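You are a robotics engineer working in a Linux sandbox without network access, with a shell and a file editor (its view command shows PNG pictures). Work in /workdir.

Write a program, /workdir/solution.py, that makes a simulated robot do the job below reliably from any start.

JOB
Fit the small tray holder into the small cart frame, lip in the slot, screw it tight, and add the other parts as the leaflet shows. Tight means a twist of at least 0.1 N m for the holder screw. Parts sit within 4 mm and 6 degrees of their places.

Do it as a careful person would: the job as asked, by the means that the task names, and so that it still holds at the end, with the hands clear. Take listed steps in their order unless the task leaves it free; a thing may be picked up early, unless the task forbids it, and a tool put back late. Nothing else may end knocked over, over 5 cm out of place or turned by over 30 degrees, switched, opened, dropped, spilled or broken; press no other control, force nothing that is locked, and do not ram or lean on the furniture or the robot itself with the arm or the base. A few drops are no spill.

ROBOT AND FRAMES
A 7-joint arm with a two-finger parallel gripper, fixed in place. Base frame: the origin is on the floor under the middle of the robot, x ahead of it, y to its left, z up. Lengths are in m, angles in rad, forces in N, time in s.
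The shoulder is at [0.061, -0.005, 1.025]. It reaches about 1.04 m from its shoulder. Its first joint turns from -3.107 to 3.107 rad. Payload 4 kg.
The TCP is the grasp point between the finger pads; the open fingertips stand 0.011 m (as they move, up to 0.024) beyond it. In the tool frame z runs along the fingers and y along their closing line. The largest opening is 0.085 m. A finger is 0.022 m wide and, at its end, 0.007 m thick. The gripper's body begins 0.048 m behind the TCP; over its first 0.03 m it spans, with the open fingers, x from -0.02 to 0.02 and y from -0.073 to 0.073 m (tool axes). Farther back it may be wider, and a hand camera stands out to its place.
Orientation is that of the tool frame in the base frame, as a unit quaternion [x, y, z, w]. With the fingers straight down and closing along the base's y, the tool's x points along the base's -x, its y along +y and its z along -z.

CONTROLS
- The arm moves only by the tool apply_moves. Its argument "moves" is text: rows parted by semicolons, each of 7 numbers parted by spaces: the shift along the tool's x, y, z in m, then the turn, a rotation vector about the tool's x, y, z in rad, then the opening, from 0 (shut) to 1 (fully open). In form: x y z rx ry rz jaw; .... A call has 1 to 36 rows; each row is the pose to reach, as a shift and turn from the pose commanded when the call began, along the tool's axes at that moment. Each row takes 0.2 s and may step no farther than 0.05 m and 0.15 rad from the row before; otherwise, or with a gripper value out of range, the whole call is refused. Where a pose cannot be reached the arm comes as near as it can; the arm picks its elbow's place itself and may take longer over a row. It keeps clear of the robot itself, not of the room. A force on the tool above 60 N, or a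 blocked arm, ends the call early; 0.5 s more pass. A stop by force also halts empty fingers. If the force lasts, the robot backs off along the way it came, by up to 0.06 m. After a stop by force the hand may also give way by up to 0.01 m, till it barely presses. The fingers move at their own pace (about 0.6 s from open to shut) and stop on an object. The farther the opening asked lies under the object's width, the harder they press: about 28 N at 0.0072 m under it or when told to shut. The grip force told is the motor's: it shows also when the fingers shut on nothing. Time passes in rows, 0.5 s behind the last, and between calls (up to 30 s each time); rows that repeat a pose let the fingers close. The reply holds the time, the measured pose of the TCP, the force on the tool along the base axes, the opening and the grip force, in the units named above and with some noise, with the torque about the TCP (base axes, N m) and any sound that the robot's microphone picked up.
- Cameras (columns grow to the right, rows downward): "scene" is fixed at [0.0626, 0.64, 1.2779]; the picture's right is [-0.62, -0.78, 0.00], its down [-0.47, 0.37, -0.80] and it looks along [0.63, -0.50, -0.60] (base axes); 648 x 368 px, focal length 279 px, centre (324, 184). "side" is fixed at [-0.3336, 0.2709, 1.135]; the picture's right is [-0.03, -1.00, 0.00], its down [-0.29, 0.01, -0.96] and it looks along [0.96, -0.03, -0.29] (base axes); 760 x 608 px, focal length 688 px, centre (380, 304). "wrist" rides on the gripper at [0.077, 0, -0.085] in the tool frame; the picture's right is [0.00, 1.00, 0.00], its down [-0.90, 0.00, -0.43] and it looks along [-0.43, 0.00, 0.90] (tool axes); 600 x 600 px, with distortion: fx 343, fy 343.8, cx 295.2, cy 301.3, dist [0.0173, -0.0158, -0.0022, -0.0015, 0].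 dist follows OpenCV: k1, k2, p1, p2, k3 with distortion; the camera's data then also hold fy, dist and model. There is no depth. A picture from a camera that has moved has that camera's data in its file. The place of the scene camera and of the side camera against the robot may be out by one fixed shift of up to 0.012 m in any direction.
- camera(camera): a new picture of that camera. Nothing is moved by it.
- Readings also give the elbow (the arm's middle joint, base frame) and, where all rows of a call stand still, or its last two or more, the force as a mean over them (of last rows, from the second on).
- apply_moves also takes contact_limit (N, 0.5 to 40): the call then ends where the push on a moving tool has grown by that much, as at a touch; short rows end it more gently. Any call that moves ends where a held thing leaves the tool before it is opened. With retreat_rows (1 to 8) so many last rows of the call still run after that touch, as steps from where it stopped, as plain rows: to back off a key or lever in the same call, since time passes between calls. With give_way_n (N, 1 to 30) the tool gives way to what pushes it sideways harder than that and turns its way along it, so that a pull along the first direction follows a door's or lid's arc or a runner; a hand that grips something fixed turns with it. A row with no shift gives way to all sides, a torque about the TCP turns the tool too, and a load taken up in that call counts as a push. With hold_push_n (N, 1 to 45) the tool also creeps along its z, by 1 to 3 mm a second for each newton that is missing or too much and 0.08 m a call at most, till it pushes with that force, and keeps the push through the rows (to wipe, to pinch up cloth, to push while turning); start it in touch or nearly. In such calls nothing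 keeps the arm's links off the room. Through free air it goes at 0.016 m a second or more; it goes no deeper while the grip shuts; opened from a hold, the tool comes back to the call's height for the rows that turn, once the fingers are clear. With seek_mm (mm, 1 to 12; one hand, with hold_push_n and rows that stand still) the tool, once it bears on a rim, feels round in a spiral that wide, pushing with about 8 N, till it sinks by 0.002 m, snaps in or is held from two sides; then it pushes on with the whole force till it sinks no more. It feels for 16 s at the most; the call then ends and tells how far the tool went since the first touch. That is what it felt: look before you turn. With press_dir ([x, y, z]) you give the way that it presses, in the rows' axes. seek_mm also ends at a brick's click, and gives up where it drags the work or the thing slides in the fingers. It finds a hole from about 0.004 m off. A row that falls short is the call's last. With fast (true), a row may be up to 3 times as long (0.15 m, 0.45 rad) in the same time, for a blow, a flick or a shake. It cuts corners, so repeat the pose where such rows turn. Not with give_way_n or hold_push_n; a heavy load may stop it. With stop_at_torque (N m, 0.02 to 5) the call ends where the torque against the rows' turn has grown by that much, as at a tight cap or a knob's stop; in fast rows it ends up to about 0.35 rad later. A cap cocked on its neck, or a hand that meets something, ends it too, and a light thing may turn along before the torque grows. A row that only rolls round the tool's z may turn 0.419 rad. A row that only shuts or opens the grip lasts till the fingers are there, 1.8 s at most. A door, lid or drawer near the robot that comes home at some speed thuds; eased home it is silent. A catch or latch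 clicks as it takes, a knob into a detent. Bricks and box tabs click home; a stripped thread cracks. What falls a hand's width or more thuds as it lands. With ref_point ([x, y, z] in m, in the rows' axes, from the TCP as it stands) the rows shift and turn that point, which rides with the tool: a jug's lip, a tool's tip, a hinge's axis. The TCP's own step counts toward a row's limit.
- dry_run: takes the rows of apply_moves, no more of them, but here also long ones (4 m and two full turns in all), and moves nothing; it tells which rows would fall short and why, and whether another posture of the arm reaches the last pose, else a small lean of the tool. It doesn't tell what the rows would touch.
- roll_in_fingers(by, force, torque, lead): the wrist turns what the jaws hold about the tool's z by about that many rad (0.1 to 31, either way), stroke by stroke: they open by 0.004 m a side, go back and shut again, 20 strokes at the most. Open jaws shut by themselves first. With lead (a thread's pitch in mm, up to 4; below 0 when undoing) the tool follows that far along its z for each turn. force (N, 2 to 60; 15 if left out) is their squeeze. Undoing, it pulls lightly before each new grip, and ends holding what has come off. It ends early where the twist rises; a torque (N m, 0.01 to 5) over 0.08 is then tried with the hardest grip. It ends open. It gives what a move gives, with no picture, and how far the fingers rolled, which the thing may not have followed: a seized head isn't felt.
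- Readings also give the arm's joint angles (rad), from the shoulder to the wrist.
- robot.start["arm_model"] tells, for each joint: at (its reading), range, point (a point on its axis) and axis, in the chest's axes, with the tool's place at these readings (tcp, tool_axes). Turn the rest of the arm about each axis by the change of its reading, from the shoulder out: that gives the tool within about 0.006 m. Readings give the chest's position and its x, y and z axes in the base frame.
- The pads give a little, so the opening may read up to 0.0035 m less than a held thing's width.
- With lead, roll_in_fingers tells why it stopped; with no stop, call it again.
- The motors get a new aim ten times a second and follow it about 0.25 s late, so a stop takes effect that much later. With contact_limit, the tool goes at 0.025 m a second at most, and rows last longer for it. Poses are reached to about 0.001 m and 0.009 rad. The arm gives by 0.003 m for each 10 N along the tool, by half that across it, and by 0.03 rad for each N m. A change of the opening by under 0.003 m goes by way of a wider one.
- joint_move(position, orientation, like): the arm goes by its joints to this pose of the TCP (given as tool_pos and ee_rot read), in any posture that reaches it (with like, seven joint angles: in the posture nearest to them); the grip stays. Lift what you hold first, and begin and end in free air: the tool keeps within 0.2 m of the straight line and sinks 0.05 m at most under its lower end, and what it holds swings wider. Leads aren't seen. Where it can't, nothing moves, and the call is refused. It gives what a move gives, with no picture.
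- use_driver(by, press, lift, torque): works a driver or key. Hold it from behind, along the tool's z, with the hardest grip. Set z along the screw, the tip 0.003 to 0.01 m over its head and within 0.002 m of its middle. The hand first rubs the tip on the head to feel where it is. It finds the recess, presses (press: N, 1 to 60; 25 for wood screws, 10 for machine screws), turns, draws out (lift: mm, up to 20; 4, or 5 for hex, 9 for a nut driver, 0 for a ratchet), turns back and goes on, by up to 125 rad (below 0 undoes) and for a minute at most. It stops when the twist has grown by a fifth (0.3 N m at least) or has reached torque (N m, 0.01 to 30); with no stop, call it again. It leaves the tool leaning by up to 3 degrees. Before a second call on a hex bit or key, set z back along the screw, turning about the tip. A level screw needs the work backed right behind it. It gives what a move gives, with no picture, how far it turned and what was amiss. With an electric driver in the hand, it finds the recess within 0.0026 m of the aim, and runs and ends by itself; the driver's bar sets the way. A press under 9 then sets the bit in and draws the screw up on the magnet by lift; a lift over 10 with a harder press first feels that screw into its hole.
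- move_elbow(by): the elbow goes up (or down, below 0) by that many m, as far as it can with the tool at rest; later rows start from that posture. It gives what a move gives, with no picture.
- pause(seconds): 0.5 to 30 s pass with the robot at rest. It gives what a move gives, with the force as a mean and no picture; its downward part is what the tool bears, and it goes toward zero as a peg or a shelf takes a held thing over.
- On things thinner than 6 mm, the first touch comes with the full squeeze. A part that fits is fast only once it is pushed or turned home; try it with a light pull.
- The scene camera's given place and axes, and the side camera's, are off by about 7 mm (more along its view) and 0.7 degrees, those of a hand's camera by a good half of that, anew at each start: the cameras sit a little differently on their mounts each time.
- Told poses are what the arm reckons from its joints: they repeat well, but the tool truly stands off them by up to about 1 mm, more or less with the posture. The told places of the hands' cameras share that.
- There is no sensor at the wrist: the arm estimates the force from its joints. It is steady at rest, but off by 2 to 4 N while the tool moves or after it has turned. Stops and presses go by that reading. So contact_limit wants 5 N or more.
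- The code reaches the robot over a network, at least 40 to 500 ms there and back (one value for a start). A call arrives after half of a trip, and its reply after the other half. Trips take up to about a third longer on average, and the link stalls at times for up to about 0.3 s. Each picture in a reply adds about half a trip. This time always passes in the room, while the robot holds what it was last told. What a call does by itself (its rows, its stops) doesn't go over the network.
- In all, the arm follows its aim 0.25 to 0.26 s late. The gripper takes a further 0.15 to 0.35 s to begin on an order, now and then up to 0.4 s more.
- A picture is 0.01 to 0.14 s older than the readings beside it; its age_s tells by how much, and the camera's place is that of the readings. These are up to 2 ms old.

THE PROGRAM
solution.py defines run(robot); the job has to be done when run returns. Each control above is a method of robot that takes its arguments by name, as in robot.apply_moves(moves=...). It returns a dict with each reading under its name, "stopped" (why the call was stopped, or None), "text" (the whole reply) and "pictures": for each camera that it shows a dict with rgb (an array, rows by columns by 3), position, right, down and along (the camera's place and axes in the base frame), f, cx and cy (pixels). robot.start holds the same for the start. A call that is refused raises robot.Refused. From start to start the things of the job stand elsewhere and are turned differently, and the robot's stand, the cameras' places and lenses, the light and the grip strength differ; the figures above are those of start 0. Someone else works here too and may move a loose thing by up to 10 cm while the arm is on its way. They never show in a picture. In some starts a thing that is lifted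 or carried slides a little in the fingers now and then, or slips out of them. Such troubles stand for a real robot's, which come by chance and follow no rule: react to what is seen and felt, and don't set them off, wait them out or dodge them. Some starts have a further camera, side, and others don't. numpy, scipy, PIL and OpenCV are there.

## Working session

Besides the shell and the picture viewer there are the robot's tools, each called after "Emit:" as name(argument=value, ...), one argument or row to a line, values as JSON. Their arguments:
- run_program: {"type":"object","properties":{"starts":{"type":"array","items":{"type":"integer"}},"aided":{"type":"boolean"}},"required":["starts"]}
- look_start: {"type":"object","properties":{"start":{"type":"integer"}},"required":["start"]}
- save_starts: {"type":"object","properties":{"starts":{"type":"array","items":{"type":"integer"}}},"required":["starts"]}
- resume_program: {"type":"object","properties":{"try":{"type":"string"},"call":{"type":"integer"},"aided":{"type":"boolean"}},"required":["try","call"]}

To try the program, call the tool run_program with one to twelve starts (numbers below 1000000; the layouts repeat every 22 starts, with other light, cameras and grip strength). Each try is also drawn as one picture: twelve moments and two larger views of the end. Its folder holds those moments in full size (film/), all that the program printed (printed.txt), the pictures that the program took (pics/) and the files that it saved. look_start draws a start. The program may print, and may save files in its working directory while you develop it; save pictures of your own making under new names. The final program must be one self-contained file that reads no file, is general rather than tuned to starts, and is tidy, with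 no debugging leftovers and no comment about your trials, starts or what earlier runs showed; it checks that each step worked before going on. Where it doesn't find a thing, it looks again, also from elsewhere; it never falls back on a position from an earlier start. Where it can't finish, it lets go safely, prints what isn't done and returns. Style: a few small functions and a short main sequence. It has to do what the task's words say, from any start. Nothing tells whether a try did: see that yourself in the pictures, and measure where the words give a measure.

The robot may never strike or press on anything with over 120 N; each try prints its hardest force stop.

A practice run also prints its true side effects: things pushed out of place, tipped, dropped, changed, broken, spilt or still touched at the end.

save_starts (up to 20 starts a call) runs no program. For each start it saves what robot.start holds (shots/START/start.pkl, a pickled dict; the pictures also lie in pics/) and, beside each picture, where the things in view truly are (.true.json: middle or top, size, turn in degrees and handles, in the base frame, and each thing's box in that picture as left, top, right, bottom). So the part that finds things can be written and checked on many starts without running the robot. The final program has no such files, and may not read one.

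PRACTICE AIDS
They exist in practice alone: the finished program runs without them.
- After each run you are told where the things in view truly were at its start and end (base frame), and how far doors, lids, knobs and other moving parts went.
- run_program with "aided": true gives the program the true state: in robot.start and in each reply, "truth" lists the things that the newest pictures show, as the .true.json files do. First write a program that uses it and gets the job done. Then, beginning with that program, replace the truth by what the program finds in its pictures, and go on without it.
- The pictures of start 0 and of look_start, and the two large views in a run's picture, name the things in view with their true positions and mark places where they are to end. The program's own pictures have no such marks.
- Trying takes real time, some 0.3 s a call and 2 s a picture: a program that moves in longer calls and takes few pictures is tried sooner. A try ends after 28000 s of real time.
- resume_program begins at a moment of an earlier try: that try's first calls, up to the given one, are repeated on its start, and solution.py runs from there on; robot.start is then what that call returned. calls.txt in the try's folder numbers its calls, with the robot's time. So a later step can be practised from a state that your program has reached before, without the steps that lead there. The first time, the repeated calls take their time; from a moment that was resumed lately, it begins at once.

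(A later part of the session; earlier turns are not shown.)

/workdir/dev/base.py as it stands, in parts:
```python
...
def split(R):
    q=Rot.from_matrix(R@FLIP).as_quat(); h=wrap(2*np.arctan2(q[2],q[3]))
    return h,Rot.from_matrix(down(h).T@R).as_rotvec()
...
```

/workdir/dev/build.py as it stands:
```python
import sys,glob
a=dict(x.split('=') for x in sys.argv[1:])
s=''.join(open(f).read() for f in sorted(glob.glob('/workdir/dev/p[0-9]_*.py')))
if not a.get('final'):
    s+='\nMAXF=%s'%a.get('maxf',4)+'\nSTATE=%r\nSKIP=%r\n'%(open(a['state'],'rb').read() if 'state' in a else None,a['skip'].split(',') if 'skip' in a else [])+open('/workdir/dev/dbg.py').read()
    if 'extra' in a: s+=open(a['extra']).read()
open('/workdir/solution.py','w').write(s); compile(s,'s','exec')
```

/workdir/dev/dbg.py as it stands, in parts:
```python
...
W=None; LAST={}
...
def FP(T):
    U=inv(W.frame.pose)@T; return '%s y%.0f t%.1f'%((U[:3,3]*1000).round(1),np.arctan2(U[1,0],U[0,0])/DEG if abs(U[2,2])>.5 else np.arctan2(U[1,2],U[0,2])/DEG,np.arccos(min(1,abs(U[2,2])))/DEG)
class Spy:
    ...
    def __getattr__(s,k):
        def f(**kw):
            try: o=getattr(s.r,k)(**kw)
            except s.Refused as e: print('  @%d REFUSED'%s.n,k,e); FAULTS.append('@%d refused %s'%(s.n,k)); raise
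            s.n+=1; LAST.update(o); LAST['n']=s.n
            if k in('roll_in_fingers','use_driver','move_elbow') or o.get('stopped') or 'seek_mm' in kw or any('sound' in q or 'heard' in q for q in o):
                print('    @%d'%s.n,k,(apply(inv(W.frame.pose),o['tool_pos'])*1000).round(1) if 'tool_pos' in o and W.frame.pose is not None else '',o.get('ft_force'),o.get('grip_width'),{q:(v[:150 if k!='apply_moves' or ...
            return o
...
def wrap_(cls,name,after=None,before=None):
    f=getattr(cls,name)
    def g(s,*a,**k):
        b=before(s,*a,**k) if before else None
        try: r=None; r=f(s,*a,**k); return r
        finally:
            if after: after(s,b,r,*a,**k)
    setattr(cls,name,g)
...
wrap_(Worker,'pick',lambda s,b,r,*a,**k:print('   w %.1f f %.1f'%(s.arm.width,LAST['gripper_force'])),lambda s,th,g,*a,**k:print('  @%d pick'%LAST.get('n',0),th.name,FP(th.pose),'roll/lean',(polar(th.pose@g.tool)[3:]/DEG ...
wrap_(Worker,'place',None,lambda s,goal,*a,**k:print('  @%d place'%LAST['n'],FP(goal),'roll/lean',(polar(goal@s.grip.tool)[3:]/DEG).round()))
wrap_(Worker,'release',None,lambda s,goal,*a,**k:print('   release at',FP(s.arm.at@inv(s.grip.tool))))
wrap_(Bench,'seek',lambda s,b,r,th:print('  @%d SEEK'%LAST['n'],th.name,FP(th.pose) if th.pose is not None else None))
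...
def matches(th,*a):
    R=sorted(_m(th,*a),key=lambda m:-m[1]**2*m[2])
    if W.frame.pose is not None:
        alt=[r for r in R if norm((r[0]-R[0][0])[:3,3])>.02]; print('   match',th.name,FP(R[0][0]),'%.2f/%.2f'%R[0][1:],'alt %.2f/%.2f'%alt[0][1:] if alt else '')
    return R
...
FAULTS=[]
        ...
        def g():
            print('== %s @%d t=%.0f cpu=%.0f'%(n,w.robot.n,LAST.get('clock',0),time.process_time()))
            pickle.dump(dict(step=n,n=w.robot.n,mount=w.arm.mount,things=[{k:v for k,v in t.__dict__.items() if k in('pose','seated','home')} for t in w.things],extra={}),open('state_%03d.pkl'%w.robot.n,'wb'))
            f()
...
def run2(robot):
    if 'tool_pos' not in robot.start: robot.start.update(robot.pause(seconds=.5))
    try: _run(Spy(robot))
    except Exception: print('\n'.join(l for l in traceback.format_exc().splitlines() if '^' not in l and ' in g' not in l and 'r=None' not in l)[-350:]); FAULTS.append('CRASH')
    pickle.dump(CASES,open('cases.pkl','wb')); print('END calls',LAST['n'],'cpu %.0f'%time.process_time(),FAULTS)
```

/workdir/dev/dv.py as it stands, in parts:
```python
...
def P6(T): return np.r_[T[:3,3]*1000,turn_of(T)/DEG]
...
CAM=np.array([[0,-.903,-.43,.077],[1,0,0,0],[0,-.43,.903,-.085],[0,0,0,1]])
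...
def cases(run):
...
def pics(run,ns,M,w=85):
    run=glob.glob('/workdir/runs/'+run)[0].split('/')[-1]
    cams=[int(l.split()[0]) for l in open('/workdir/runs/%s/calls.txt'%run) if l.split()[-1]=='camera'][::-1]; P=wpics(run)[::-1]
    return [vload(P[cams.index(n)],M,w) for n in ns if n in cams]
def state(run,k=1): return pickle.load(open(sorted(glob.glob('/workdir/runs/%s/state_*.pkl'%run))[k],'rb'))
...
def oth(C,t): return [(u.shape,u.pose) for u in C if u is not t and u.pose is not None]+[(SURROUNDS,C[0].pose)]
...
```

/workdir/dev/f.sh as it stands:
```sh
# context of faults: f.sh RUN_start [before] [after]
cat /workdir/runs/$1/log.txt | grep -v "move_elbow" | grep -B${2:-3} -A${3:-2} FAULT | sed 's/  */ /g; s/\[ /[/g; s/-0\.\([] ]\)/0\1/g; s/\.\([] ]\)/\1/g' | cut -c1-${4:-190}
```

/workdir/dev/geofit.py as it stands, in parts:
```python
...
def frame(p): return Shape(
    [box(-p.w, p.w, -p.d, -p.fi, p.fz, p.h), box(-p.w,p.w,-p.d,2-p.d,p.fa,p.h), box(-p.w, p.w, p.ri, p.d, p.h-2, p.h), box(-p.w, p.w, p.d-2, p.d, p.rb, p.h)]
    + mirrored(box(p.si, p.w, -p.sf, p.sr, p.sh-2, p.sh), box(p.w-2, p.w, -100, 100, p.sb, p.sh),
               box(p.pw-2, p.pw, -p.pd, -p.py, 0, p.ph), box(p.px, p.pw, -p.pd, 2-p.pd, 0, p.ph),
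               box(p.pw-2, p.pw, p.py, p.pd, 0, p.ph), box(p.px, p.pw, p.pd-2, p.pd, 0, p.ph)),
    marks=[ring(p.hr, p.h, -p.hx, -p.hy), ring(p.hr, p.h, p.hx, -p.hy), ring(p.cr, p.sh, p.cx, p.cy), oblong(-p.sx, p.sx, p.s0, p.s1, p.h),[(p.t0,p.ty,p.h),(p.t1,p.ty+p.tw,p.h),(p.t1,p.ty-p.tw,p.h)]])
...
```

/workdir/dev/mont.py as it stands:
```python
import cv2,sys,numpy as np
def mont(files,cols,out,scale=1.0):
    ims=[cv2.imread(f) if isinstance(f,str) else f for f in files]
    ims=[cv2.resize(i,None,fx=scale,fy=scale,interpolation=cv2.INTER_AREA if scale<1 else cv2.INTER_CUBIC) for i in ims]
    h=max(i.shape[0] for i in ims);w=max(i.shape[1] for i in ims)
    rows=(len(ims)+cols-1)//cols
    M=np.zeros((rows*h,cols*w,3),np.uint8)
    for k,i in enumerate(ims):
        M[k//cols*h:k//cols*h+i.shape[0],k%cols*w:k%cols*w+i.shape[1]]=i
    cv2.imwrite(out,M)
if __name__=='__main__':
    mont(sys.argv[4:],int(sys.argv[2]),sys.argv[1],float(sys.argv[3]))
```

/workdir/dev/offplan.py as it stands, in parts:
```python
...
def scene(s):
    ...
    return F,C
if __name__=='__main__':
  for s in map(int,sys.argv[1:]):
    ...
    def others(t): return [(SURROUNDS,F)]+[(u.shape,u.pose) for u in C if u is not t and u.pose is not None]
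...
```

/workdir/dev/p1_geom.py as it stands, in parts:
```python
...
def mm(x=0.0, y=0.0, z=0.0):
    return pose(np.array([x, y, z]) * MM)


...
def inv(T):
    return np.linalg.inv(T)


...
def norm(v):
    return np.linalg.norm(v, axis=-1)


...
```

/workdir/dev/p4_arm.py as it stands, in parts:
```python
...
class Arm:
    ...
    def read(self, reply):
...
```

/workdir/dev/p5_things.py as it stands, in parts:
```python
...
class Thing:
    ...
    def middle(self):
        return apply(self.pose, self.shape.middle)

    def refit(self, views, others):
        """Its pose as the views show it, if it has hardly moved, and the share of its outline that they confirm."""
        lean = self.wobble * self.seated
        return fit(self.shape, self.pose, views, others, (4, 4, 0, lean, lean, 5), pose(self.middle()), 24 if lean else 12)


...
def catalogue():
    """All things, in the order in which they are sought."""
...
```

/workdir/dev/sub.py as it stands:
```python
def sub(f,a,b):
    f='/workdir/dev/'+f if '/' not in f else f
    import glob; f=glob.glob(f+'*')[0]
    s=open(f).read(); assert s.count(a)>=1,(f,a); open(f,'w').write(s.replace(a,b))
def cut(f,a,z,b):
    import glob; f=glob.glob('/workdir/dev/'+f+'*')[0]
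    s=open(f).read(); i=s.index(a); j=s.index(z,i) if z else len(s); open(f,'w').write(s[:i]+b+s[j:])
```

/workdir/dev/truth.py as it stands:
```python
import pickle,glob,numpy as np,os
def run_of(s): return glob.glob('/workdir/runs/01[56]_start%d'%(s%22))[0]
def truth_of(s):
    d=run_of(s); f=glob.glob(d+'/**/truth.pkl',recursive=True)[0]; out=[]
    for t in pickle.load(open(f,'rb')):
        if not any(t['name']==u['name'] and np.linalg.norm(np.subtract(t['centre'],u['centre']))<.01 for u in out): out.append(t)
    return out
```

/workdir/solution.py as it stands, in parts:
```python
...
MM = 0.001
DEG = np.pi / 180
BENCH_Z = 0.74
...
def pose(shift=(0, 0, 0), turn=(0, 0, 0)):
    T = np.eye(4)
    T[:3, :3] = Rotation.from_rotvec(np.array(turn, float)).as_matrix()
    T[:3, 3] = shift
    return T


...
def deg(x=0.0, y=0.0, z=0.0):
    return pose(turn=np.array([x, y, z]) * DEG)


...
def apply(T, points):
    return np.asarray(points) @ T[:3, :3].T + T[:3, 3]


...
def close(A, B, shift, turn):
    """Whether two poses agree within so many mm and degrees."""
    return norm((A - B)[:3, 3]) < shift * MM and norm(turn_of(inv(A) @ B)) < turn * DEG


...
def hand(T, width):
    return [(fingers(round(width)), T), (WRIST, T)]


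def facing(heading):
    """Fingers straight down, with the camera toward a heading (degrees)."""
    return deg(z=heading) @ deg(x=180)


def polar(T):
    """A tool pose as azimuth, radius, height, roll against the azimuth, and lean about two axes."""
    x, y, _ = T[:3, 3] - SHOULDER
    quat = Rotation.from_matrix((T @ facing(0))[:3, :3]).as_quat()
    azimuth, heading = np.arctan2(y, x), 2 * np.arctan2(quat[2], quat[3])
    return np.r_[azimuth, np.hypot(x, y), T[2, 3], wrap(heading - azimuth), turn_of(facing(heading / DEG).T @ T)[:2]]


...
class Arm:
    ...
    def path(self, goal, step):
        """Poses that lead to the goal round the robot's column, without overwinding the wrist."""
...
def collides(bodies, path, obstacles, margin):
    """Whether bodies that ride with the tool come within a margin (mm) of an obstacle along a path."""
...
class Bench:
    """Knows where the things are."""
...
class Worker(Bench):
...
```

```bash
cd /workdir && cat > /tmp/a.py <<'E'
exec(open('/workdir/dev/dv.py').read())
for s in range(1,9):
    r='044_start%d'%s; st=state(r); C=catalogue()
    for t,d in zip(C,st['things']): t.pose=d['pose']
    t=C[7]; F=C[0].pose; V=pics(r,range(10,st['n']+1),st['mount'])
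    R=sorted(matches(t,t.rests,V,(F@mm(0,80),.59,.32),oth(C[:8],t)),key=lambda m:-m[1]**2*m[2])
    print(s,['%.0f %.2f/%.2f'%(norm((T-t.pose)[:3,3])*1000,a,b) for T,a,b in R[:3]],end=' ')
    for c in cases(r):
        if c.kind=='confirm' and 'driver' in c.name and c.T[2,2]>.9:
            t.pose=c.T; t.seated=True; T,sh=t.refit([c.view()],c.others); print('| %.2f'%sh,P6(inv(c.T@mm(z=102))@T@mm(z=102)).round(),end='')
    print()
E
python /tmp/a.py
```

```text
1 ['0 0.93/0.44', '0 0.93/0.40', '103 0.34/0.36'] | 0.65 [-4.  2. -0. -3. -2.  4.]
2 ['0 0.91/0.42', '0 0.92/0.37', '13 0.58/0.35'] | 0.83 [-3. -2. -0.  1.  1. -1.]| 0.86 [ 1. -0.  0.  0. -0.  7.]| 0.80 [ 3. -2.  0. -0.  3. -2.]
3 ['0 0.93/0.46', '0 0.93/0.41', '6 0.66/0.37'] | 0.88 [ 1. -2. -0.  1.  1.  5.]| 0.81 [-1.  1.  0.  1.  1.  0.]| 0.81 [-2.  0.  0.  1.  2. -0.]| 0.81 [-1.  1.  0.  1.  1.  1.]
4 ['0 0.95/0.41', '0 0.95/0.35', '13 0.65/0.34'] 
5 ['0 0.95/0.42', '0 0.95/0.38', '214 0.27/0.38'] | 0.77 [-3. -2. -0. -0. -1.  2.]
6 ['0 0.92/0.41', '0 0.91/0.36', '13 0.61/0.33'] 
7 ['0 0.94/0.43', '14 0.57/0.36', '12 0.54/0.38'] | 0.90 [ 1.  2. -0. -2.  2.  5.]
8 ['0 0.91/0.43', '14 0.57/0.37', '14 0.44/0.38'] | 0.84 [ 2.  1. -0. -1.  3.  8.]
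```

```bash
cd /workdir && python dev/build.py maxf=4
```

```text
(no output)
```

Emit:
run_program(
  starts=[2,4,8,9,11,12,15,19],
  aided=true,
)

```text
start 2: the program ran to its end; ended at 110 s after 47 calls; force stops 0; side effects: gc strainer is still touched; picture: runs/045_start2/film.png
truly, at the start (base frame, m): small tray holder middle [0.331, 0.285, 0.769], turned -41.0 degrees; grease cup middle [0.521, 0.148, 0.755], turned 139.0 degrees; foil insert middle [0.802, -0.247, 0.756], turned -121.0 degrees; small drip tray middle [0.779, -0.035, 0.763], turned -48.0 degrees; drain strainer middle [0.655, 0.148, 0.754], turned 74.0 degrees; holder screw middle [0.506, 0.255, 0.751], turned 135.0 degrees; holder screw middle [0.514, 0.289, 0.751], turned -80.0 degrees; hose clip middle [0.417, 0.392, 0.749], turned 66.0 degrees
truly, at the end (base frame, m): small tray holder middle [0.331, 0.285, 0.769], turned -41.0 degrees; grease cup middle [0.521, 0.148, 0.755], turned 139.0 degrees; foil insert middle [0.802, -0.247, 0.756], turned -121.0 degrees; small drip tray middle [0.779, -0.035, 0.763], turned -48.0 degrees; drain strainer middle [0.655, 0.147, 0.876], turned 74.0 degrees; holder screw middle [0.506, 0.255, 0.751], turned 135.0 degrees; holder screw middle [0.514, 0.289, 0.751], turned -80.0 degrees; hose clip middle [0.417, 0.392, 0.749], turned 66.0 degrees; grease catcher leaflet middle [0.742, 0.421, 0.873], turned -45.0 degrees
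END calls 47 ['CRASH']

start 4: the program ran to its end; ended at 123 s after 47 calls; force stops 0; side effects: gc clip is still touched; picture: runs/045_start4/film.png
truly, at the start (base frame, m): small tray holder middle [0.573, 0.07, 0.769], turned -89.0 degrees; grease cup middle [0.461, -0.251, 0.755], turned -79.0 degrees; foil insert middle [0.519, -0.562, 0.756], turned -109.0 degrees; small drip tray middle [0.699, -0.527, 0.763], turned -87.0 degrees; drain strainer middle [0.478, -0.063, 0.754], turned -55.0 degrees; holder screw middle [0.794, -0.074, 0.751], turned 134.0 degrees; holder screw middle [0.707, 0.203, 0.751], turned 43.0 degrees; hose clip middle [0.577, -0.222, 0.757], turned -122.0 degrees; cross screwdriver middle [0.528, 0.242, 0.755], turned 2.0 degrees
truly, at the end (base frame, m): small tray holder middle [0.573, 0.07, 0.769], turned -89.0 degrees; grease cup middle [0.461, -0.251, 0.755], turned -79.0 degrees; foil insert middle [0.519, -0.562, 0.756], turned -109.0 degrees; small drip tray middle [0.699, -0.527, 0.763], turned -87.0 degrees; drain strainer middle [0.478, -0.063, 0.754], turned -55.0 degrees; holder screw middle [0.794, -0.074, 0.751], turned 134.0 degrees; holder screw middle [0.707, 0.203, 0.751], turned 43.0 degrees; hose clip middle [0.581, -0.221, 0.88], turned -88.0 degrees; grease catcher leaflet middle [0.946, -0.14, 0.873], turned -93.0 degrees
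END calls 47 ['CRASH']

start 8: the program ran to its end; ended at 117 s after 48 calls; force stops 0; side effects: gc screw1 is still touched; picture: runs/045_start8/film.png
truly, at the start (base frame, m): small tray holder middle [0.126, 0.472, 0.769], turned 70.0 degrees; grease cup middle [0.339, 0.337, 0.755], turned 150.0 degrees; foil insert middle [0.447, 0.098, 0.756], turned -152.0 degrees; small drip tray middle [0.627, 0.177, 0.763], turned 117.0 degrees; drain strainer middle [0.207, 0.787, 0.754], turned -117.0 degrees; holder screw middle [0.395, 0.423, 0.751], turned 65.0 degrees; holder screw middle [0.351, 0.447, 0.751], turned 25.0 degrees; hose clip middle [0.318, 0.666, 0.749], turned 73.0 degrees; grease catcher leaflet middle [0.604, 0.586, 0.873], turned -51.0 degrees
truly, at the end (base frame, m): small tray holder middle [0.126, 0.472, 0.769], turned 70.0 degrees; grease cup middle [0.339, 0.337, 0.755], turned 150.0 degrees; foil insert middle [0.447, 0.098, 0.756], turned -152.0 degrees; small drip tray middle [0.627, 0.177, 0.763], turned 117.0 degrees; drain strainer middle [0.207, 0.787, 0.754], turned -117.0 degrees; holder screw middle [0.395, 0.423, 0.873], turned 65.0 degrees; holder screw middle [0.351, 0.447, 0.751], turned 25.0 degrees; hose clip middle [0.318, 0.666, 0.749], turned 73.0 degrees; grease catcher leaflet middle [0.604, 0.586, 0.873], turned -51.0 degrees
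END calls 48 ['CRASH']

start 9: the program ran to its end; ended at 117 s after 49 calls; force stops 0; side effects: gc clip is still touched; picture: runs/045_start9/film.png
truly, at the start (base frame, m): small tray holder middle [0.395, 0.023, 0.769], turned -90.0 degrees; grease cup middle [0.337, -0.465, 0.755], turned -168.0 degrees; foil insert middle [0.422, -0.684, 0.756], turned -38.0 degrees; small drip tray middle [0.557, -0.435, 0.763], turned -22.0 degrees; drain strainer middle [0.546, 0.238, 0.754], turned -71.0 degrees; holder screw middle [0.5, -0.29, 0.751], turned -144.0 degrees; hose clip middle [0.517, -0.228, 0.757], turned -58.0 degrees; grease catcher leaflet middle [0.788, -0.278, 0.873], turned -91.0 degrees
truly, at the end (base frame, m): small tray holder middle [0.395, 0.023, 0.769], turned -90.0 degrees; grease cup middle [0.337, -0.465, 0.755], turned -168.0 degrees; foil insert middle [0.422, -0.684, 0.756], turned -38.0 degrees; small drip tray middle [0.557, -0.435, 0.763], turned -22.0 degrees; drain strainer middle [0.546, 0.238, 0.754], turned -71.0 degrees; holder screw middle [0.608, -0.228, 0.751], turned -166.0 degrees; holder screw middle [0.5, -0.29, 0.751], turned -144.0 degrees; hose clip middle [0.518, -0.228, 0.879], turned -58.0 degrees; grease catcher leaflet middle [0.788, -0.278, 0.873], turned -91.0 degrees
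END calls 49 ['CRASH']

start 11: the program ran to its end; ended at 124 s after 48 calls; force stops 0; side effects: gc screw1 is still touched; picture: runs/045_start11/film.png
truly, at the start (base frame, m): small tray holder middle [0.478, 0.202, 0.769], turned -72.0 degrees; grease cup middle [0.428, -0.336, 0.755], turned -102.0 degrees; foil insert middle [0.602, -0.455, 0.756], turned -52.0 degrees; small drip tray middle [0.64, -0.282, 0.763], turned 170.0 degrees; drain strainer middle [0.636, -0.12, 0.754], turned -115.0 degrees; holder screw middle [0.645, -0.07, 0.751], turned 107.0 degrees; holder screw middle [0.775, 0.294, 0.751], turned -115.0 degrees; hose clip middle [0.636, 0.257, 0.757], turned 27.0 degrees
truly, at the end (base frame, m): small tray holder middle [0.478, 0.202, 0.769], turned -72.0 degrees; grease cup middle [0.428, -0.336, 0.755], turned -102.0 degrees; foil insert middle [0.602, -0.455, 0.756], turned -52.0 degrees; small drip tray middle [0.64, -0.282, 0.763], turned 170.0 degrees; drain strainer middle [0.636, -0.12, 0.754], turned -115.0 degrees; holder screw middle [0.644, -0.069, 0.873], turned 107.0 degrees; holder screw middle [0.775, 0.294, 0.751], turned -115.0 degrees; hose clip middle [0.636, 0.257, 0.757], turned 27.0 degrees; grease catcher leaflet middle [0.899, -0.081, 0.873], turned -94.0 degrees
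END calls 48 ['CRASH']

start 12: the program ran to its end; ended at 118 s after 49 calls; force stops 0; side effects: gc cup is still touched; picture: runs/045_start12/film.png
truly, at the start (base frame, m): small tray holder middle [0.445, 0.185, 0.769], turned 87.0 degrees; grease cup middle [0.545, -0.139, 0.755], turned 151.0 degrees; foil insert middle [0.538, -0.561, 0.756], turned -97.0 degrees; small drip tray middle [0.458, -0.354, 0.763], turned -153.0 degrees; drain strainer middle [0.538, 0.046, 0.754], turned -108.0 degrees; holder screw middle [0.513, -0.046, 0.751], turned -127.0 degrees; holder screw middle [0.755, 0.229, 0.751], turned 50.0 degrees; hose clip middle [0.664, -0.116, 0.757], turned -103.0 degrees
truly, at the end (base frame, m): small tray holder middle [0.445, 0.185, 0.769], turned 87.0 degrees; grease cup middle [0.546, -0.115, 0.88], turned 151.0 degrees; foil insert middle [0.538, -0.561, 0.756], turned -97.0 degrees; small drip tray middle [0.458, -0.354, 0.763], turned -153.0 degrees; drain strainer middle [0.538, 0.046, 0.754], turned -108.0 degrees; holder screw middle [0.513, -0.046, 0.751], turned -127.0 degrees; holder screw middle [0.755, 0.229, 0.751], turned 50.0 degrees; hose clip middle [0.664, -0.116, 0.757], turned -103.0 degrees; grease catcher leaflet middle [0.862, -0.09, 0.873], turned -87.0 degrees
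END calls 49 ['CRASH']

start 15: the program ran to its end; ended at 114 s after 49 calls; force stops 0; side effects: gc clip is still touched; picture: runs/045_start15/film.png
truly, at the start (base frame, m): small tray holder middle [0.469, 0.049, 0.769], turned 173.0 degrees; grease cup middle [0.482, -0.392, 0.755], turned -6.0 degrees; foil insert middle [0.388, -0.54, 0.756], turned 134.0 degrees; small drip tray middle [0.66, -0.471, 0.763], turned -6.0 degrees; drain strainer middle [0.729, 0.102, 0.754], turned 90.0 degrees; holder screw middle [0.84, 0.095, 0.751], turned 117.0 degrees; holder screw middle [0.716, -0.228, 0.751], turned -76.0 degrees; hose clip middle [0.565, -0.153, 0.757], turned -179.0 degrees; grease catcher leaflet middle [0.867, -0.257, 0.873], turned -91.0 degrees
truly, at the end (base frame, m): small tray holder middle [0.469, 0.049, 0.769], turned 173.0 degrees; grease cup middle [0.482, -0.392, 0.755], turned -6.0 degrees; foil insert middle [0.388, -0.54, 0.756], turned 134.0 degrees; small drip tray middle [0.66, -0.471, 0.763], turned -6.0 degrees; drain strainer middle [0.729, 0.102, 0.754], turned 90.0 degrees; holder screw middle [0.84, 0.095, 0.751], turned 117.0 degrees; holder screw middle [0.716, -0.228, 0.751], turned -76.0 degrees; hose clip middle [0.565, -0.152, 0.88], turned -179.0 degrees; grease catcher leaflet middle [0.867, -0.257, 0.873], turned -91.0 degrees; cross screwdriver middle [0.554, 0.255, 0.755], turned -11.0 degrees
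END calls 49 ['CRASH']

start 19: the program ran to its end; ended at 108 s after 47 calls; force stops 0; side effects: gc strainer is still touched; picture: runs/045_start19/film.png
truly, at the start (base frame, m): small tray holder middle [0.496, -0.002, 0.769], turned -88.0 degrees; grease cup middle [0.506, -0.491, 0.755], turned 138.0 degrees; foil insert middle [0.446, -0.701, 0.756], turned 54.0 degrees; small drip tray middle [0.719, -0.601, 0.763], turned -116.0 degrees; drain strainer middle [0.595, -0.236, 0.754], turned 122.0 degrees; holder screw middle [0.63, 0.032, 0.751], turned 68.0 degrees; holder screw middle [0.741, 0.052, 0.751], turned -90.0 degrees; hose clip middle [0.743, 0.093, 0.749], turned 177.0 degrees; cross screwdriver middle [0.629, 0.188, 0.755], turned -1.0 degrees
truly, at the end (base frame, m): small tray holder middle [0.496, -0.002, 0.769], turned -88.0 degrees; grease cup middle [0.506, -0.491, 0.755], turned 138.0 degrees; foil insert middle [0.446, -0.701, 0.756], turned 54.0 degrees; small drip tray middle [0.719, -0.601, 0.763], turned -116.0 degrees; drain strainer middle [0.595, -0.236, 0.876], turned 122.0 degrees; holder screw middle [0.63, 0.032, 0.751], turned 68.0 degrees; holder screw middle [0.741, 0.052, 0.751], turned -90.0 degrees; hose clip middle [0.743, 0.093, 0.749], turned 177.0 degrees; grease catcher leaflet middle [0.863, -0.216, 0.873], turned -94.0 degrees
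END calls 47 ['CRASH']
```

```bash
cd /workdir && tail -4 runs/045_start2/log.txt | cut -c1-150; python - <<'E'
exec(open('/workdir/dev/sub.py').read())
cut('/workdir/dev/dbg.py',"wrap_(Worker,'place'","wrap_(Worker,'release'","""wrap_(Worker,'approach',lambda s,b,r,*a,**k:print('  @%d over'%LAST['n'],FP(r[0]),'roll/lean',(polar(r[0]@s.grip.tool)[3:]/DEG).round()) if r else 0)
""")
E
cat > dev/mock.py <<'E'
# kinematic mock: python dev/mock.py [v] [seed=N] layouts...   (runs the built solution.py with perfect perception)
import sys,os,io,contextlib; sys.path.insert(0,'/workdir/dev'); os.makedirs('/tmp/mock',exist_ok=True); os.chdir('/workdir')
_a=open('/workdir/dev/offplan.py').read().split("if __name__")[0]; exec(_a); _P6=P6
exec(compile(open('/workdir/solution.py').read(),'solution.py','exec')); os.chdir('/tmp/mock')
class Fake:
    class Refused(Exception): pass
    def __init__(s): s.T=pose((.48,-.1,1.08))@facing(0); s.w=85; s.obj=None; s.t=0; s.bad=[]; s.start=s.rep()
    def rep(s,**k): return dict(tool_pos=s.T[:3,3].copy(),ee_rot=Rotation.from_matrix(s.T[:3,:3]).as_quat(),grip_width=s.w*MM,gripper_force=0,clock=s.t,**{'joint angles':[0]*6+[polar(s.T)[3]]},**k)
    def apply_moves(s,moves,**k):
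        R=np.array([r.split() for r in moves.split(';')],float); assert len(R)<=36; P=[s.T]+[s.T@pose(r[:3],r[3:6]) for r in R]
        for A,B in zip(P,P[1:]): assert close(A,B,50,.15/DEG),'row too long'
        if not all(map(reachable,P[1:])): s.bad.append('reach@%d'%LAST.get('n',0))
        if W.frame.pose is not None and collides(hand(np.eye(4),s.w),P,W.others(W.held or s.th),-.5) and len(R)!=9: s.bad.append('hit@%d'%LAST.get('n',0))
        s.T=P[-1]; s.w=R[-1,6]*85; s.t+=.2*len(R)+.7
        if s.w<1 or abs(s.w-72)<.01: s.w=s.obj
        return s.rep(**({'heard':'snap'} if len(R)==9 and W.held is W.clip else {}))
    def camera(s,camera):
        C=s.T@CAM; return s.rep(pictures={'wrist':dict(rgb=np.zeros((600,600,3),np.uint8),right=C[:3,0],down=C[:3,1],along=C[:3,2],position=C[:3,3],f=343,cx=300,cy=300)})
    def roll_in_fingers(s,**k): return s.rep(stopped='twist')
    use_driver=roll_in_fingers
    def pause(s,**k): return s.rep()
def fit(shape,T,*a,**k): LAST.setdefault('shares',[]).append((T,.9)); return T,.9
_pick=Worker.pick
def pick(s,th,g,*a): R.obj=18 if g.width==31 else g.width; R.th=th; return _pick(s,th,g,*a)
Worker.pick=pick
def seek(s,th):
    if th.pose[2,2]>.8 and not th.seated: th.pose=pose((*th.pose[:2,3],BENCH_Z))@deg(z=np.arctan2(th.pose[1,0],th.pose[0,0])/DEG)
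    elif -.55<th.pose[2,2]<-.45: th.pose=pose((*th.middle()[:2],BENCH_Z))@deg(z=np.arctan2(th.pose[1,2],th.pose[0,2])/DEG)@[*th.rests,*th.falls][1]
Bench.seek=seek
def shake(C,rng,fall):
    for t in rng.permutation(C[3:])[:3]:
        for _ in range(99):
            a=rng.uniform(0,6.3); T=pose(rng.uniform(.04,.1)*np.array([np.cos(a),np.sin(a),0]))@t.pose
            if fall: T=pose((*apply(T,t.shape.middle)[:2],BENCH_Z))@deg(z=rng.uniform(0,360))@[*t.rests,*t.falls][rng.integers(len(t.rests)+len(t.falls))]
            if not collides([(t.shape,np.eye(4))],[T,mm(z=1)@T],oth(C,t),5): t.pose=T; break
A=dict(x.split('=') for x in sys.argv[1:] if '=' in x)
for s in [int(x) for x in sys.argv[1:] if x.isdigit()]:
    os.chdir('/workdir'); F,C=scene(s); os.chdir('/tmp/mock'); R=Fake(); R.th=None; FAULTS.clear(); t0=time.time()
    if C[7].pose is None: C[7].pose=F@mm(-450,30)@deg(z=-70)@C[7].rests[0]
    for k,t in enumerate(C):
        if t.pose is None: t.pose=F@mm(-200-30*k,230)
    if 'seed' in A: shake(C,np.random.default_rng(int(A['seed'])*100+s),'fall' in sys.argv)
    def stock(w):
        for t,u in zip(w.things,C): t.pose=u.pose
    Bench.take_stock=stock; o=io.StringIO()
    with contextlib.redirect_stdout(o): run2(R)
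    o=o.getvalue(); open('/tmp/mock/log%d'%s,'w').write(o); st=[l[:60] for l in o.splitlines() if l.startswith('Stopped')]
    bad=[t for t in C if st and t.name in st[0].split('.')[0]]
    print(s,'%.0fs'%(time.time()-t0),st or 'ok',FAULTS[:1] or '',R.bad[:4] or '',*[FP(t.pose) for t in bad],o[-500:] if 'CRASH' in FAULTS else '',flush=True)
E
cat > dev/mk2.sh <<'E'
export OMP_NUM_THREADS=1 OPENBLAS_NUM_THREADS=1; cd /workdir
python dev/mock.py $1 $2 $(seq 0 2 21) > /tmp/o1 2>&1 & python dev/mock.py $1 $2 $(seq 1 2 21) > /tmp/o2 2>&1; wait; cat /tmp/o1 /tmp/o2 | grep -v "^[0-9]* [0-9]*s ok *$"
E
python dev/build.py maxf=4; time sh dev/mk2.sh
```

```text
  File "solution.py", line 1220, in FP
    U=inv(W.frame.pose)@T; return '%s y%.0f t%.1f'%((U[:3,3]*1000).round(1),np.arctan2(U[1,0],U[0,0])/DEG if abs(U[2,2])>.5 else np.arctan2(U[1,2],U[0
ValueError: The truth value of an array with more than one element is ambiguous. Use a.any() or a.all()
END calls 47 cpu 28 ['CRASH']
0 3s ok ['CRASH']   0. -0.] w 14
   @3 confirm strainer 0.90 moved [ 0.  0.  0.  0.  0. -0.] [ 24.5 -24.    0. ] y-95 t0.0 
   w 14.0 f 0.0
py", line 1135, in clear_frame
  File "solution.py", line 1120, in attempt
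  File "solution.py", line 1073, in set_aside
  File "solution.py", line 1049, in bring
  File "solution.py", line 1254, in <lambda>
  File "solution.py", line 1220, in FP
ValueError: The truth value of an array with more than one element is ambiguous. Use a.any() or a.all()
END calls 8 cpu 4 ['CRASH']

2 2s ok ['CRASH']   [-30.  -0.   0.] w 14
   @3 confirm strainer 0.90 moved [0. 0. 0. 0. 0. 0.] [49.9 32.9  0. ] y119 t0.0 
   w 14.0 f 0.0
py", line 1135, in clear_frame
  File "solution.py", line 1120, in attempt
  File "solution.py", line 1073, in set_aside
  File "solution.py", line 1049, in bring
  File "solution.py", line 1254, in <lambda>
  File "solution.py", line 1220, in FP
ValueError: The truth value of an array with more than one element is ambiguous. Use a.any() or a.all()
END calls 8 cpu 7 ['CRASH']

4 1s ok ['CRASH']  0.  0.] w 31
   @3 confirm hose clip 0.90 moved [-0.  0.  0.  0.  0. -0.] [ 18.9 -56.    0. ] y-32 t0.0 
   w 18.0 f 0.0
py", line 1135, in clear_frame
  File "solution.py", line 1120, in attempt
  File "solution.py", line 1073, in set_aside
  File "solution.py", line 1049, in bring
  File "solution.py", line 1254, in <lambda>
  File "solution.py", line 1220, in FP
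ValueError: The truth value of an array with more than one element is ambiguous. Use a.any() or a.all()
END calls 8 cpu 8 ['CRASH']

6 5s ok ['CRASH']    -0.] w 67
   @17 confirm grease cup 0.90 moved [-0.  0.  0.  0.  0. -0.] [30.8 20.5  0. ] y-93 t0.0 
   w 75.0 f 0.0
py", line 1135, in clear_frame
  File "solution.py", line 1120, in attempt
  File "solution.py", line 1075, in set_aside
  File "solution.py", line 1049, in bring
  File "solution.py", line 1254, in <lambda>
  File "solution.py", line 1220, in FP
ValueError: The truth value of an array with more than one element is ambiguous. Use a.any() or a.all()
END calls 22 cpu 13 ['CRASH']

8 3s ok ['CRASH']   0.  0.] w 10.6
   @3 confirm first screw 0.90 moved [0. 0. 0. 0. 0. 0.] [-28.8  44.4   0. ] y110 t0.0 
   w 10.6 f 0.0
py", line 1135, in clear_frame
  File "solution.py", line 1120, in attempt
  File "solution.py", line 1073, in set_aside
  File "solution.py", line 1049, in bring
  File "solution.py", line 1254, in <lambda>
  File "solution.py", line 1220, in FP
ValueError: The truth value of an array with more than one element is ambiguous. Use a.any() or a.all()
END calls 8 cpu 16 ['CRASH']

10 1s ok ['CRASH']  ] w 10.6
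   @3 confirm second screw 0.90 moved [-0. -0.  0.  0.  0. -0.] [-37.6  10.7   0. ] y133 t0.0 
   w 10.6 f 0.0
py", line 1135, in clear_frame
  File "solution.py", line 1120, in attempt
  File "solution.py", line 1073, in set_aside
  File "solution.py", line 1049, in bring
  File "solution.py", line 1254, in <lambda>
  File "solution.py", line 1220, in FP
ValueError: The truth value of an array with more than one element is ambiguous. Use a.any() or a.all()
END calls 8 cpu 17 ['CRASH']

12 3s ok ['CRASH']  4.  -0.  10.] w 48
   @3 confirm grease cup 0.90 moved [0. 0. 0. 0. 0. 0.] [27.5 20.2  0. ] y-119 t0.0 
   w 56.0 f 0.0
py", line 1135, in clear_frame
  File "solution.py", line 1120, in attempt
  File "solution.py", line 1075, in set_aside
  File "solution.py", line 1049, in bring
  File "solution.py", line 1254, in <lambda>
  File "solution.py", line 1220, in FP
ValueError: The truth value of an array with more than one element is ambiguous. Use a.any() or a.all()
END calls 8 cpu 20 ['CRASH']

14 2s ok ['CRASH']  [82.  0. 10.] w 14
   @3 confirm strainer 0.90 moved [0. 0. 0. 0. 0. 0.] [-67.3 -18.5   0. ] y-69 t0.0 
   w 14.0 f 0.0
py", line 1135, in clear_frame
  File "solution.py", line 1120, in attempt
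  File "solution.py", line 1073, in set_aside
  File "solution.py", line 1049, in bring
  File "solution.py", line 1254, in <lambda>
  File "solution.py", line 1220, in FP
ValueError: The truth value of an array with more than one element is ambiguous. Use a.any() or a.all()
END calls 8 cpu 22 ['CRASH']

16 1s ok ['CRASH']  -0. 40.] w 10.6
   @3 confirm first screw 0.90 moved [0. 0. 0. 0. 0. 0.] [-85.5  39.4   0. ] y-67 t0.0 
   w 10.6 f 0.0
py", line 1135, in clear_frame
  File "solution.py", line 1120, in attempt
  File "solution.py", line 1073, in set_aside
  File "solution.py", line 1049, in bring
  File "solution.py", line 1254, in <lambda>
  File "solution.py", line 1220, in FP
ValueError: The truth value of an array with more than one element is ambiguous. Use a.any() or a.all()
END calls 8 cpu 23 ['CRASH']

18 3s ok ['CRASH']  .  0. -0.] w 14
   @3 confirm strainer 0.90 moved [-0.  0.  0.  0.  0.  0.] [17.  51.5  0. ] y-37 t0.0 
   w 14.0 f 0.0
py", line 1135, in clear_frame
  File "solution.py", line 1120, in attempt
  File "solution.py", line 1073, in set_aside
  File "solution.py", line 1049, in bring
  File "solution.py", line 1254, in <lambda>
  File "solution.py", line 1220, in FP
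ValueError: The truth value of an array with more than one element is ambiguous. Use a.any() or a.all()
END calls 8 cpu 26 ['CRASH']

20 3s ok ['CRASH']    0.  10.] w 14
   @3 confirm strainer 0.90 moved [ 0.  0.  0.  0.  0. -0.] [44.4 45.3  0. ] y101 t0.0 
   w 14.0 f 0.0
py", line 1135, in clear_frame
  File "solution.py", line 1120, in attempt
  File "solution.py", line 1073, in set_aside
  File "solution.py", line 1049, in bring
  File "solution.py", line 1254, in <lambda>
  File "solution.py", line 1220, in FP
ValueError: The truth value of an array with more than one element is ambiguous. Use a.any() or a.all()
END calls 8 cpu 29 ['CRASH']

1 2s ok ['CRASH']  [ 3.  0. 10.] w 17.4
   @3 confirm hose clip 0.90 moved [0. 0. 0. 0. 0. 0.] [-36.9  67.8   0. ] y1 t0.0 
   w 17.4 f 0.0
py", line 1135, in clear_frame
  File "solution.py", line 1120, in attempt
  File "solution.py", line 1073, in set_aside
  File "solution.py", line 1049, in bring
  File "solution.py", line 1254, in <lambda>
  File "solution.py", line 1220, in FP
ValueError: The truth value of an array with more than one element is ambiguous. Use a.any() or a.all()
END calls 8 cpu 3 ['CRASH']

3 2s ok ['CRASH']  0.] w 10.6
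   @3 confirm first screw 0.90 moved [ 0. -0.  0.  0.  0. -0.] [-87.4  34.2   0. ] y-66 t0.0 
   w 10.6 f 0.0
py", line 1135, in clear_frame
  File "solution.py", line 1120, in attempt
  File "solution.py", line 1073, in set_aside
  File "solution.py", line 1049, in bring
  File "solution.py", line 1254, in <lambda>
  File "solution.py", line 1220, in FP
ValueError: The truth value of an array with more than one element is ambiguous. Use a.any() or a.all()
END calls 8 cpu 5 ['CRASH']

5 3s ok ['CRASH']  .] w 10.6
   @3 confirm second screw 0.90 moved [-0.  0.  0.  0.  0. -0.] [-48.   27.4   0. ] y112 t0.0 
   w 10.6 f 0.0
py", line 1135, in clear_frame
  File "solution.py", line 1120, in attempt
  File "solution.py", line 1073, in set_aside
  File "solution.py", line 1049, in bring
  File "solution.py", line 1254, in <lambda>
  File "solution.py", line 1220, in FP
ValueError: The truth value of an array with more than one element is ambiguous. Use a.any() or a.all()
END calls 8 cpu 9 ['CRASH']

7 4s ok ['CRASH']  74.  -0.  10.] w 14
   @3 confirm strainer 0.90 moved [0. 0. 0. 0. 0. 0.] [ 52.3 -32.8   0. ] y97 t0.0 
   w 14.0 f 0.0
py", line 1135, in clear_frame
  File "solution.py", line 1120, in attempt
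  File "solution.py", line 1073, in set_aside
  File "solution.py", line 1049, in bring
  File "solution.py", line 1254, in <lambda>
  File "solution.py", line 1220, in FP
ValueError: The truth value of an array with more than one element is ambiguous. Use a.any() or a.all()
END calls 8 cpu 12 ['CRASH']

9 2s ok ['CRASH']   0.  0.] w 17.4
   @3 confirm hose clip 0.90 moved [ 0.  0.  0.  0.  0. -0.] [23.3 37.5  0. ] y32 t0.0 
   w 17.4 f 0.0
py", line 1135, in clear_frame
  File "solution.py", line 1120, in attempt
  File "solution.py", line 1073, in set_aside
  File "solution.py", line 1049, in bring
  File "solution.py", line 1254, in <lambda>
  File "solution.py", line 1220, in FP
ValueError: The truth value of an array with more than one element is ambiguous. Use a.any() or a.all()
END calls 8 cpu 15 ['CRASH']

11 2s ok ['CRASH']  confirm first screw 0.90 moved [-113.7  168.6    0.    -0.    -0.  -165. ] [10.7 63.8  0. ] y-163 t0.0 
   w 10.6 f 0.0
py", line 1135, in clear_frame
  File "solution.py", line 1120, in attempt
  File "solution.py", line 1073, in set_aside
  File "solution.py", line 1049, in bring
  File "solution.py", line 1254, in <lambda>
  File "solution.py", line 1220, in FP
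ValueError: The truth value of an array with more than one element is ambiguous. Use a.any() or a.all()
END calls 8 cpu 17 ['CRASH']

13 1s ok ['CRASH']  -0. -0.] w 10.6
   @3 confirm first screw 0.90 moved [0. 0. 0. 0. 0. 0.] [-37.  -26.9   0. ] y-87 t0.0 
   w 10.6 f 0.0
py", line 1135, in clear_frame
  File "solution.py", line 1120, in attempt
  File "solution.py", line 1073, in set_aside
  File "solution.py", line 1049, in bring
  File "solution.py", line 1254, in <lambda>
  File "solution.py", line 1220, in FP
ValueError: The truth value of an array with more than one element is ambiguous. Use a.any() or a.all()
END calls 8 cpu 18 ['CRASH']

15 1s ok ['CRASH']    0.   0.] w 17.4
   @3 confirm hose clip 0.90 moved [0. 0. 0. 0. 0. 0.] [-50.9  33.6   0. ] y-88 t0.0 
   w 17.4 f 0.0
py", line 1135, in clear_frame
  File "solution.py", line 1120, in attempt
  File "solution.py", line 1073, in set_aside
  File "solution.py", line 1049, in bring
  File "solution.py", line 1254, in <lambda>
  File "solution.py", line 1220, in FP
ValueError: The truth value of an array with more than one element is ambiguous. Use a.any() or a.all()
END calls 8 cpu 20 ['CRASH']

17 3s ok ['CRASH']  0.  0.] w 67
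   @17 confirm grease cup 0.90 moved [-0.  0.  0.  0.  0.  0.] [ 3.1 -2.6  0. ] y28 t0.0 
   w 75.0 f 0.0
py", line 1135, in clear_frame
  File "solution.py", line 1120, in attempt
  File "solution.py", line 1075, in set_aside
  File "solution.py", line 1049, in bring
  File "solution.py", line 1254, in <lambda>
  File "solution.py", line 1220, in FP
ValueError: The truth value of an array with more than one element is ambiguous. Use a.any() or a.all()
END calls 22 cpu 23 ['CRASH']

19 1s ok ['CRASH']  .  0.] w 14
   @3 confirm strainer 0.90 moved [-0.  0.  0.  0.  0.  0.] [-23.   16.5   0. ] y-148 t0.0 
   w 14.0 f 0.0
py", line 1135, in clear_frame
  File "solution.py", line 1120, in attempt
  File "solution.py", line 1073, in set_aside
  File "solution.py", line 1049, in bring
  File "solution.py", line 1254, in <lambda>
  File "solution.py", line 1220, in FP
ValueError: The truth value of an array with more than one element is ambiguous. Use a.any() or a.all()
END calls 8 cpu 24 ['CRASH']

21 2s ok ['CRASH']    -0.  20.] w 14
   @3 confirm strainer 0.90 moved [ 0. -0.  0.  0.  0. -0.] [77.1 23.3  0. ] y22 t0.0 
   w 14.0 f 0.0
py", line 1135, in clear_frame
  File "solution.py", line 1120, in attempt
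  File "solution.py", line 1073, in set_aside
  File "solution.py", line 1049, in bring
  File "solution.py", line 1254, in <lambda>
  File "solution.py", line 1220, in FP
ValueError: The truth value of an array with more than one element is ambiguous. Use a.any() or a.all()
END calls 8 cpu 26 ['CRASH']
Traceback (most recent call last):
  File "<stdin>", line 2, in <module>
  File "<string>", line 6, in cut
IndexError: list index out of range

real	0m28.996s
user	0m54.332s
sys	0m0.330s
```

```bash
cd /workdir && python - <<'E'
exec(open('/workdir/dev/sub.py').read())
cut('dbg.py',"wrap_(Worker,'place'","wrap_(Worker,'release'","""wrap_(Worker,'approach',lambda s,b,r,*a,**k:print('  @%d over'%LAST['n'],FP(r[0]),'roll/lean',(polar(r[0]@s.grip.tool)[3:]/DEG).round()) if r else 0)
""")
E
sed -i 's/ok \*\$"$/ok *$" | cut -c1-220 | head -${3:-14}/' dev/mk2.sh; python dev/build.py maxf=4; python dev/mock.py 0 | head -12 && time sh dev/mk2.sh
```

```text
0 16s ok  ['hit@49', 'hit@50', 'hit@51', 'reach@151'] 
0 16s ok  ['hit@49', 'hit@50', 'hit@51', 'reach@151'] 
2 49s ok  ['hit@63', 'hit@64', 'hit@65', 'reach@165'] 
4 13s ok  ['hit@33', 'hit@34', 'hit@35', 'hit@258'] 
6 17s ok  ['hit@45', 'hit@46', 'hit@47', 'hit@252'] 
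8 20s ok  ['hit@82', 'hit@83', 'hit@84', 'hit@253'] 
10 14s ok ['@255 the hose clip cannot be put there as it is held'] ['hit@31', 'hit@32', 'hit@33', 'reach@103'] 
12 20s ok  ['hit@50', 'hit@51', 'hit@52', 'hit@257'] 
14 12s ok  ['hit@31', 'hit@32', 'hit@33', 'reach@103'] 
16 3s ['Stopped: the hand cannot get at the second screw. Not done: '] ['@65 the hand cannot get at the second screw'] ['hit@31', 'hit@32', 'hit@33'] [-530.  230.    0.] y-0 t0.0 
18 18s ok ['@309 the hose clip cannot be put there as it is held'] ['hit@49', 'hit@50', 'hit@51', 'hit@256'] 
20 19s ok  ['hit@49', 'hit@50', 'hit@51', 'hit@270'] 
1 17s ok  ['hit@50', 'hit@51', 'hit@52', 'hit@258'] 
3 17s ok  ['reach@30', 'reach@32', 'hit@57', 'hit@58'] 
5 18s ok  ['hit@63', 'hit@64', 'hit@65', 'hit@252'] 
real	3m22.499s
user	6m30.120s
sys	0m5.430s
```

```bash
cd /workdir && sed -i "s/if not all(map(reachable,P\[1:\])): s.bad/if not reachable(P[-1]) and P[-1][2,3]<1.06: s.bad/; s/collides(hand(np.eye(4),s.w),P,/collides(hand(np.eye(4),s.w),[mm(z=4)@T for T in P],/; s/F@mm(-200-30\*k,230)/F@mm(-160,200)/" dev/mock.py
```

```text
(no output)
```

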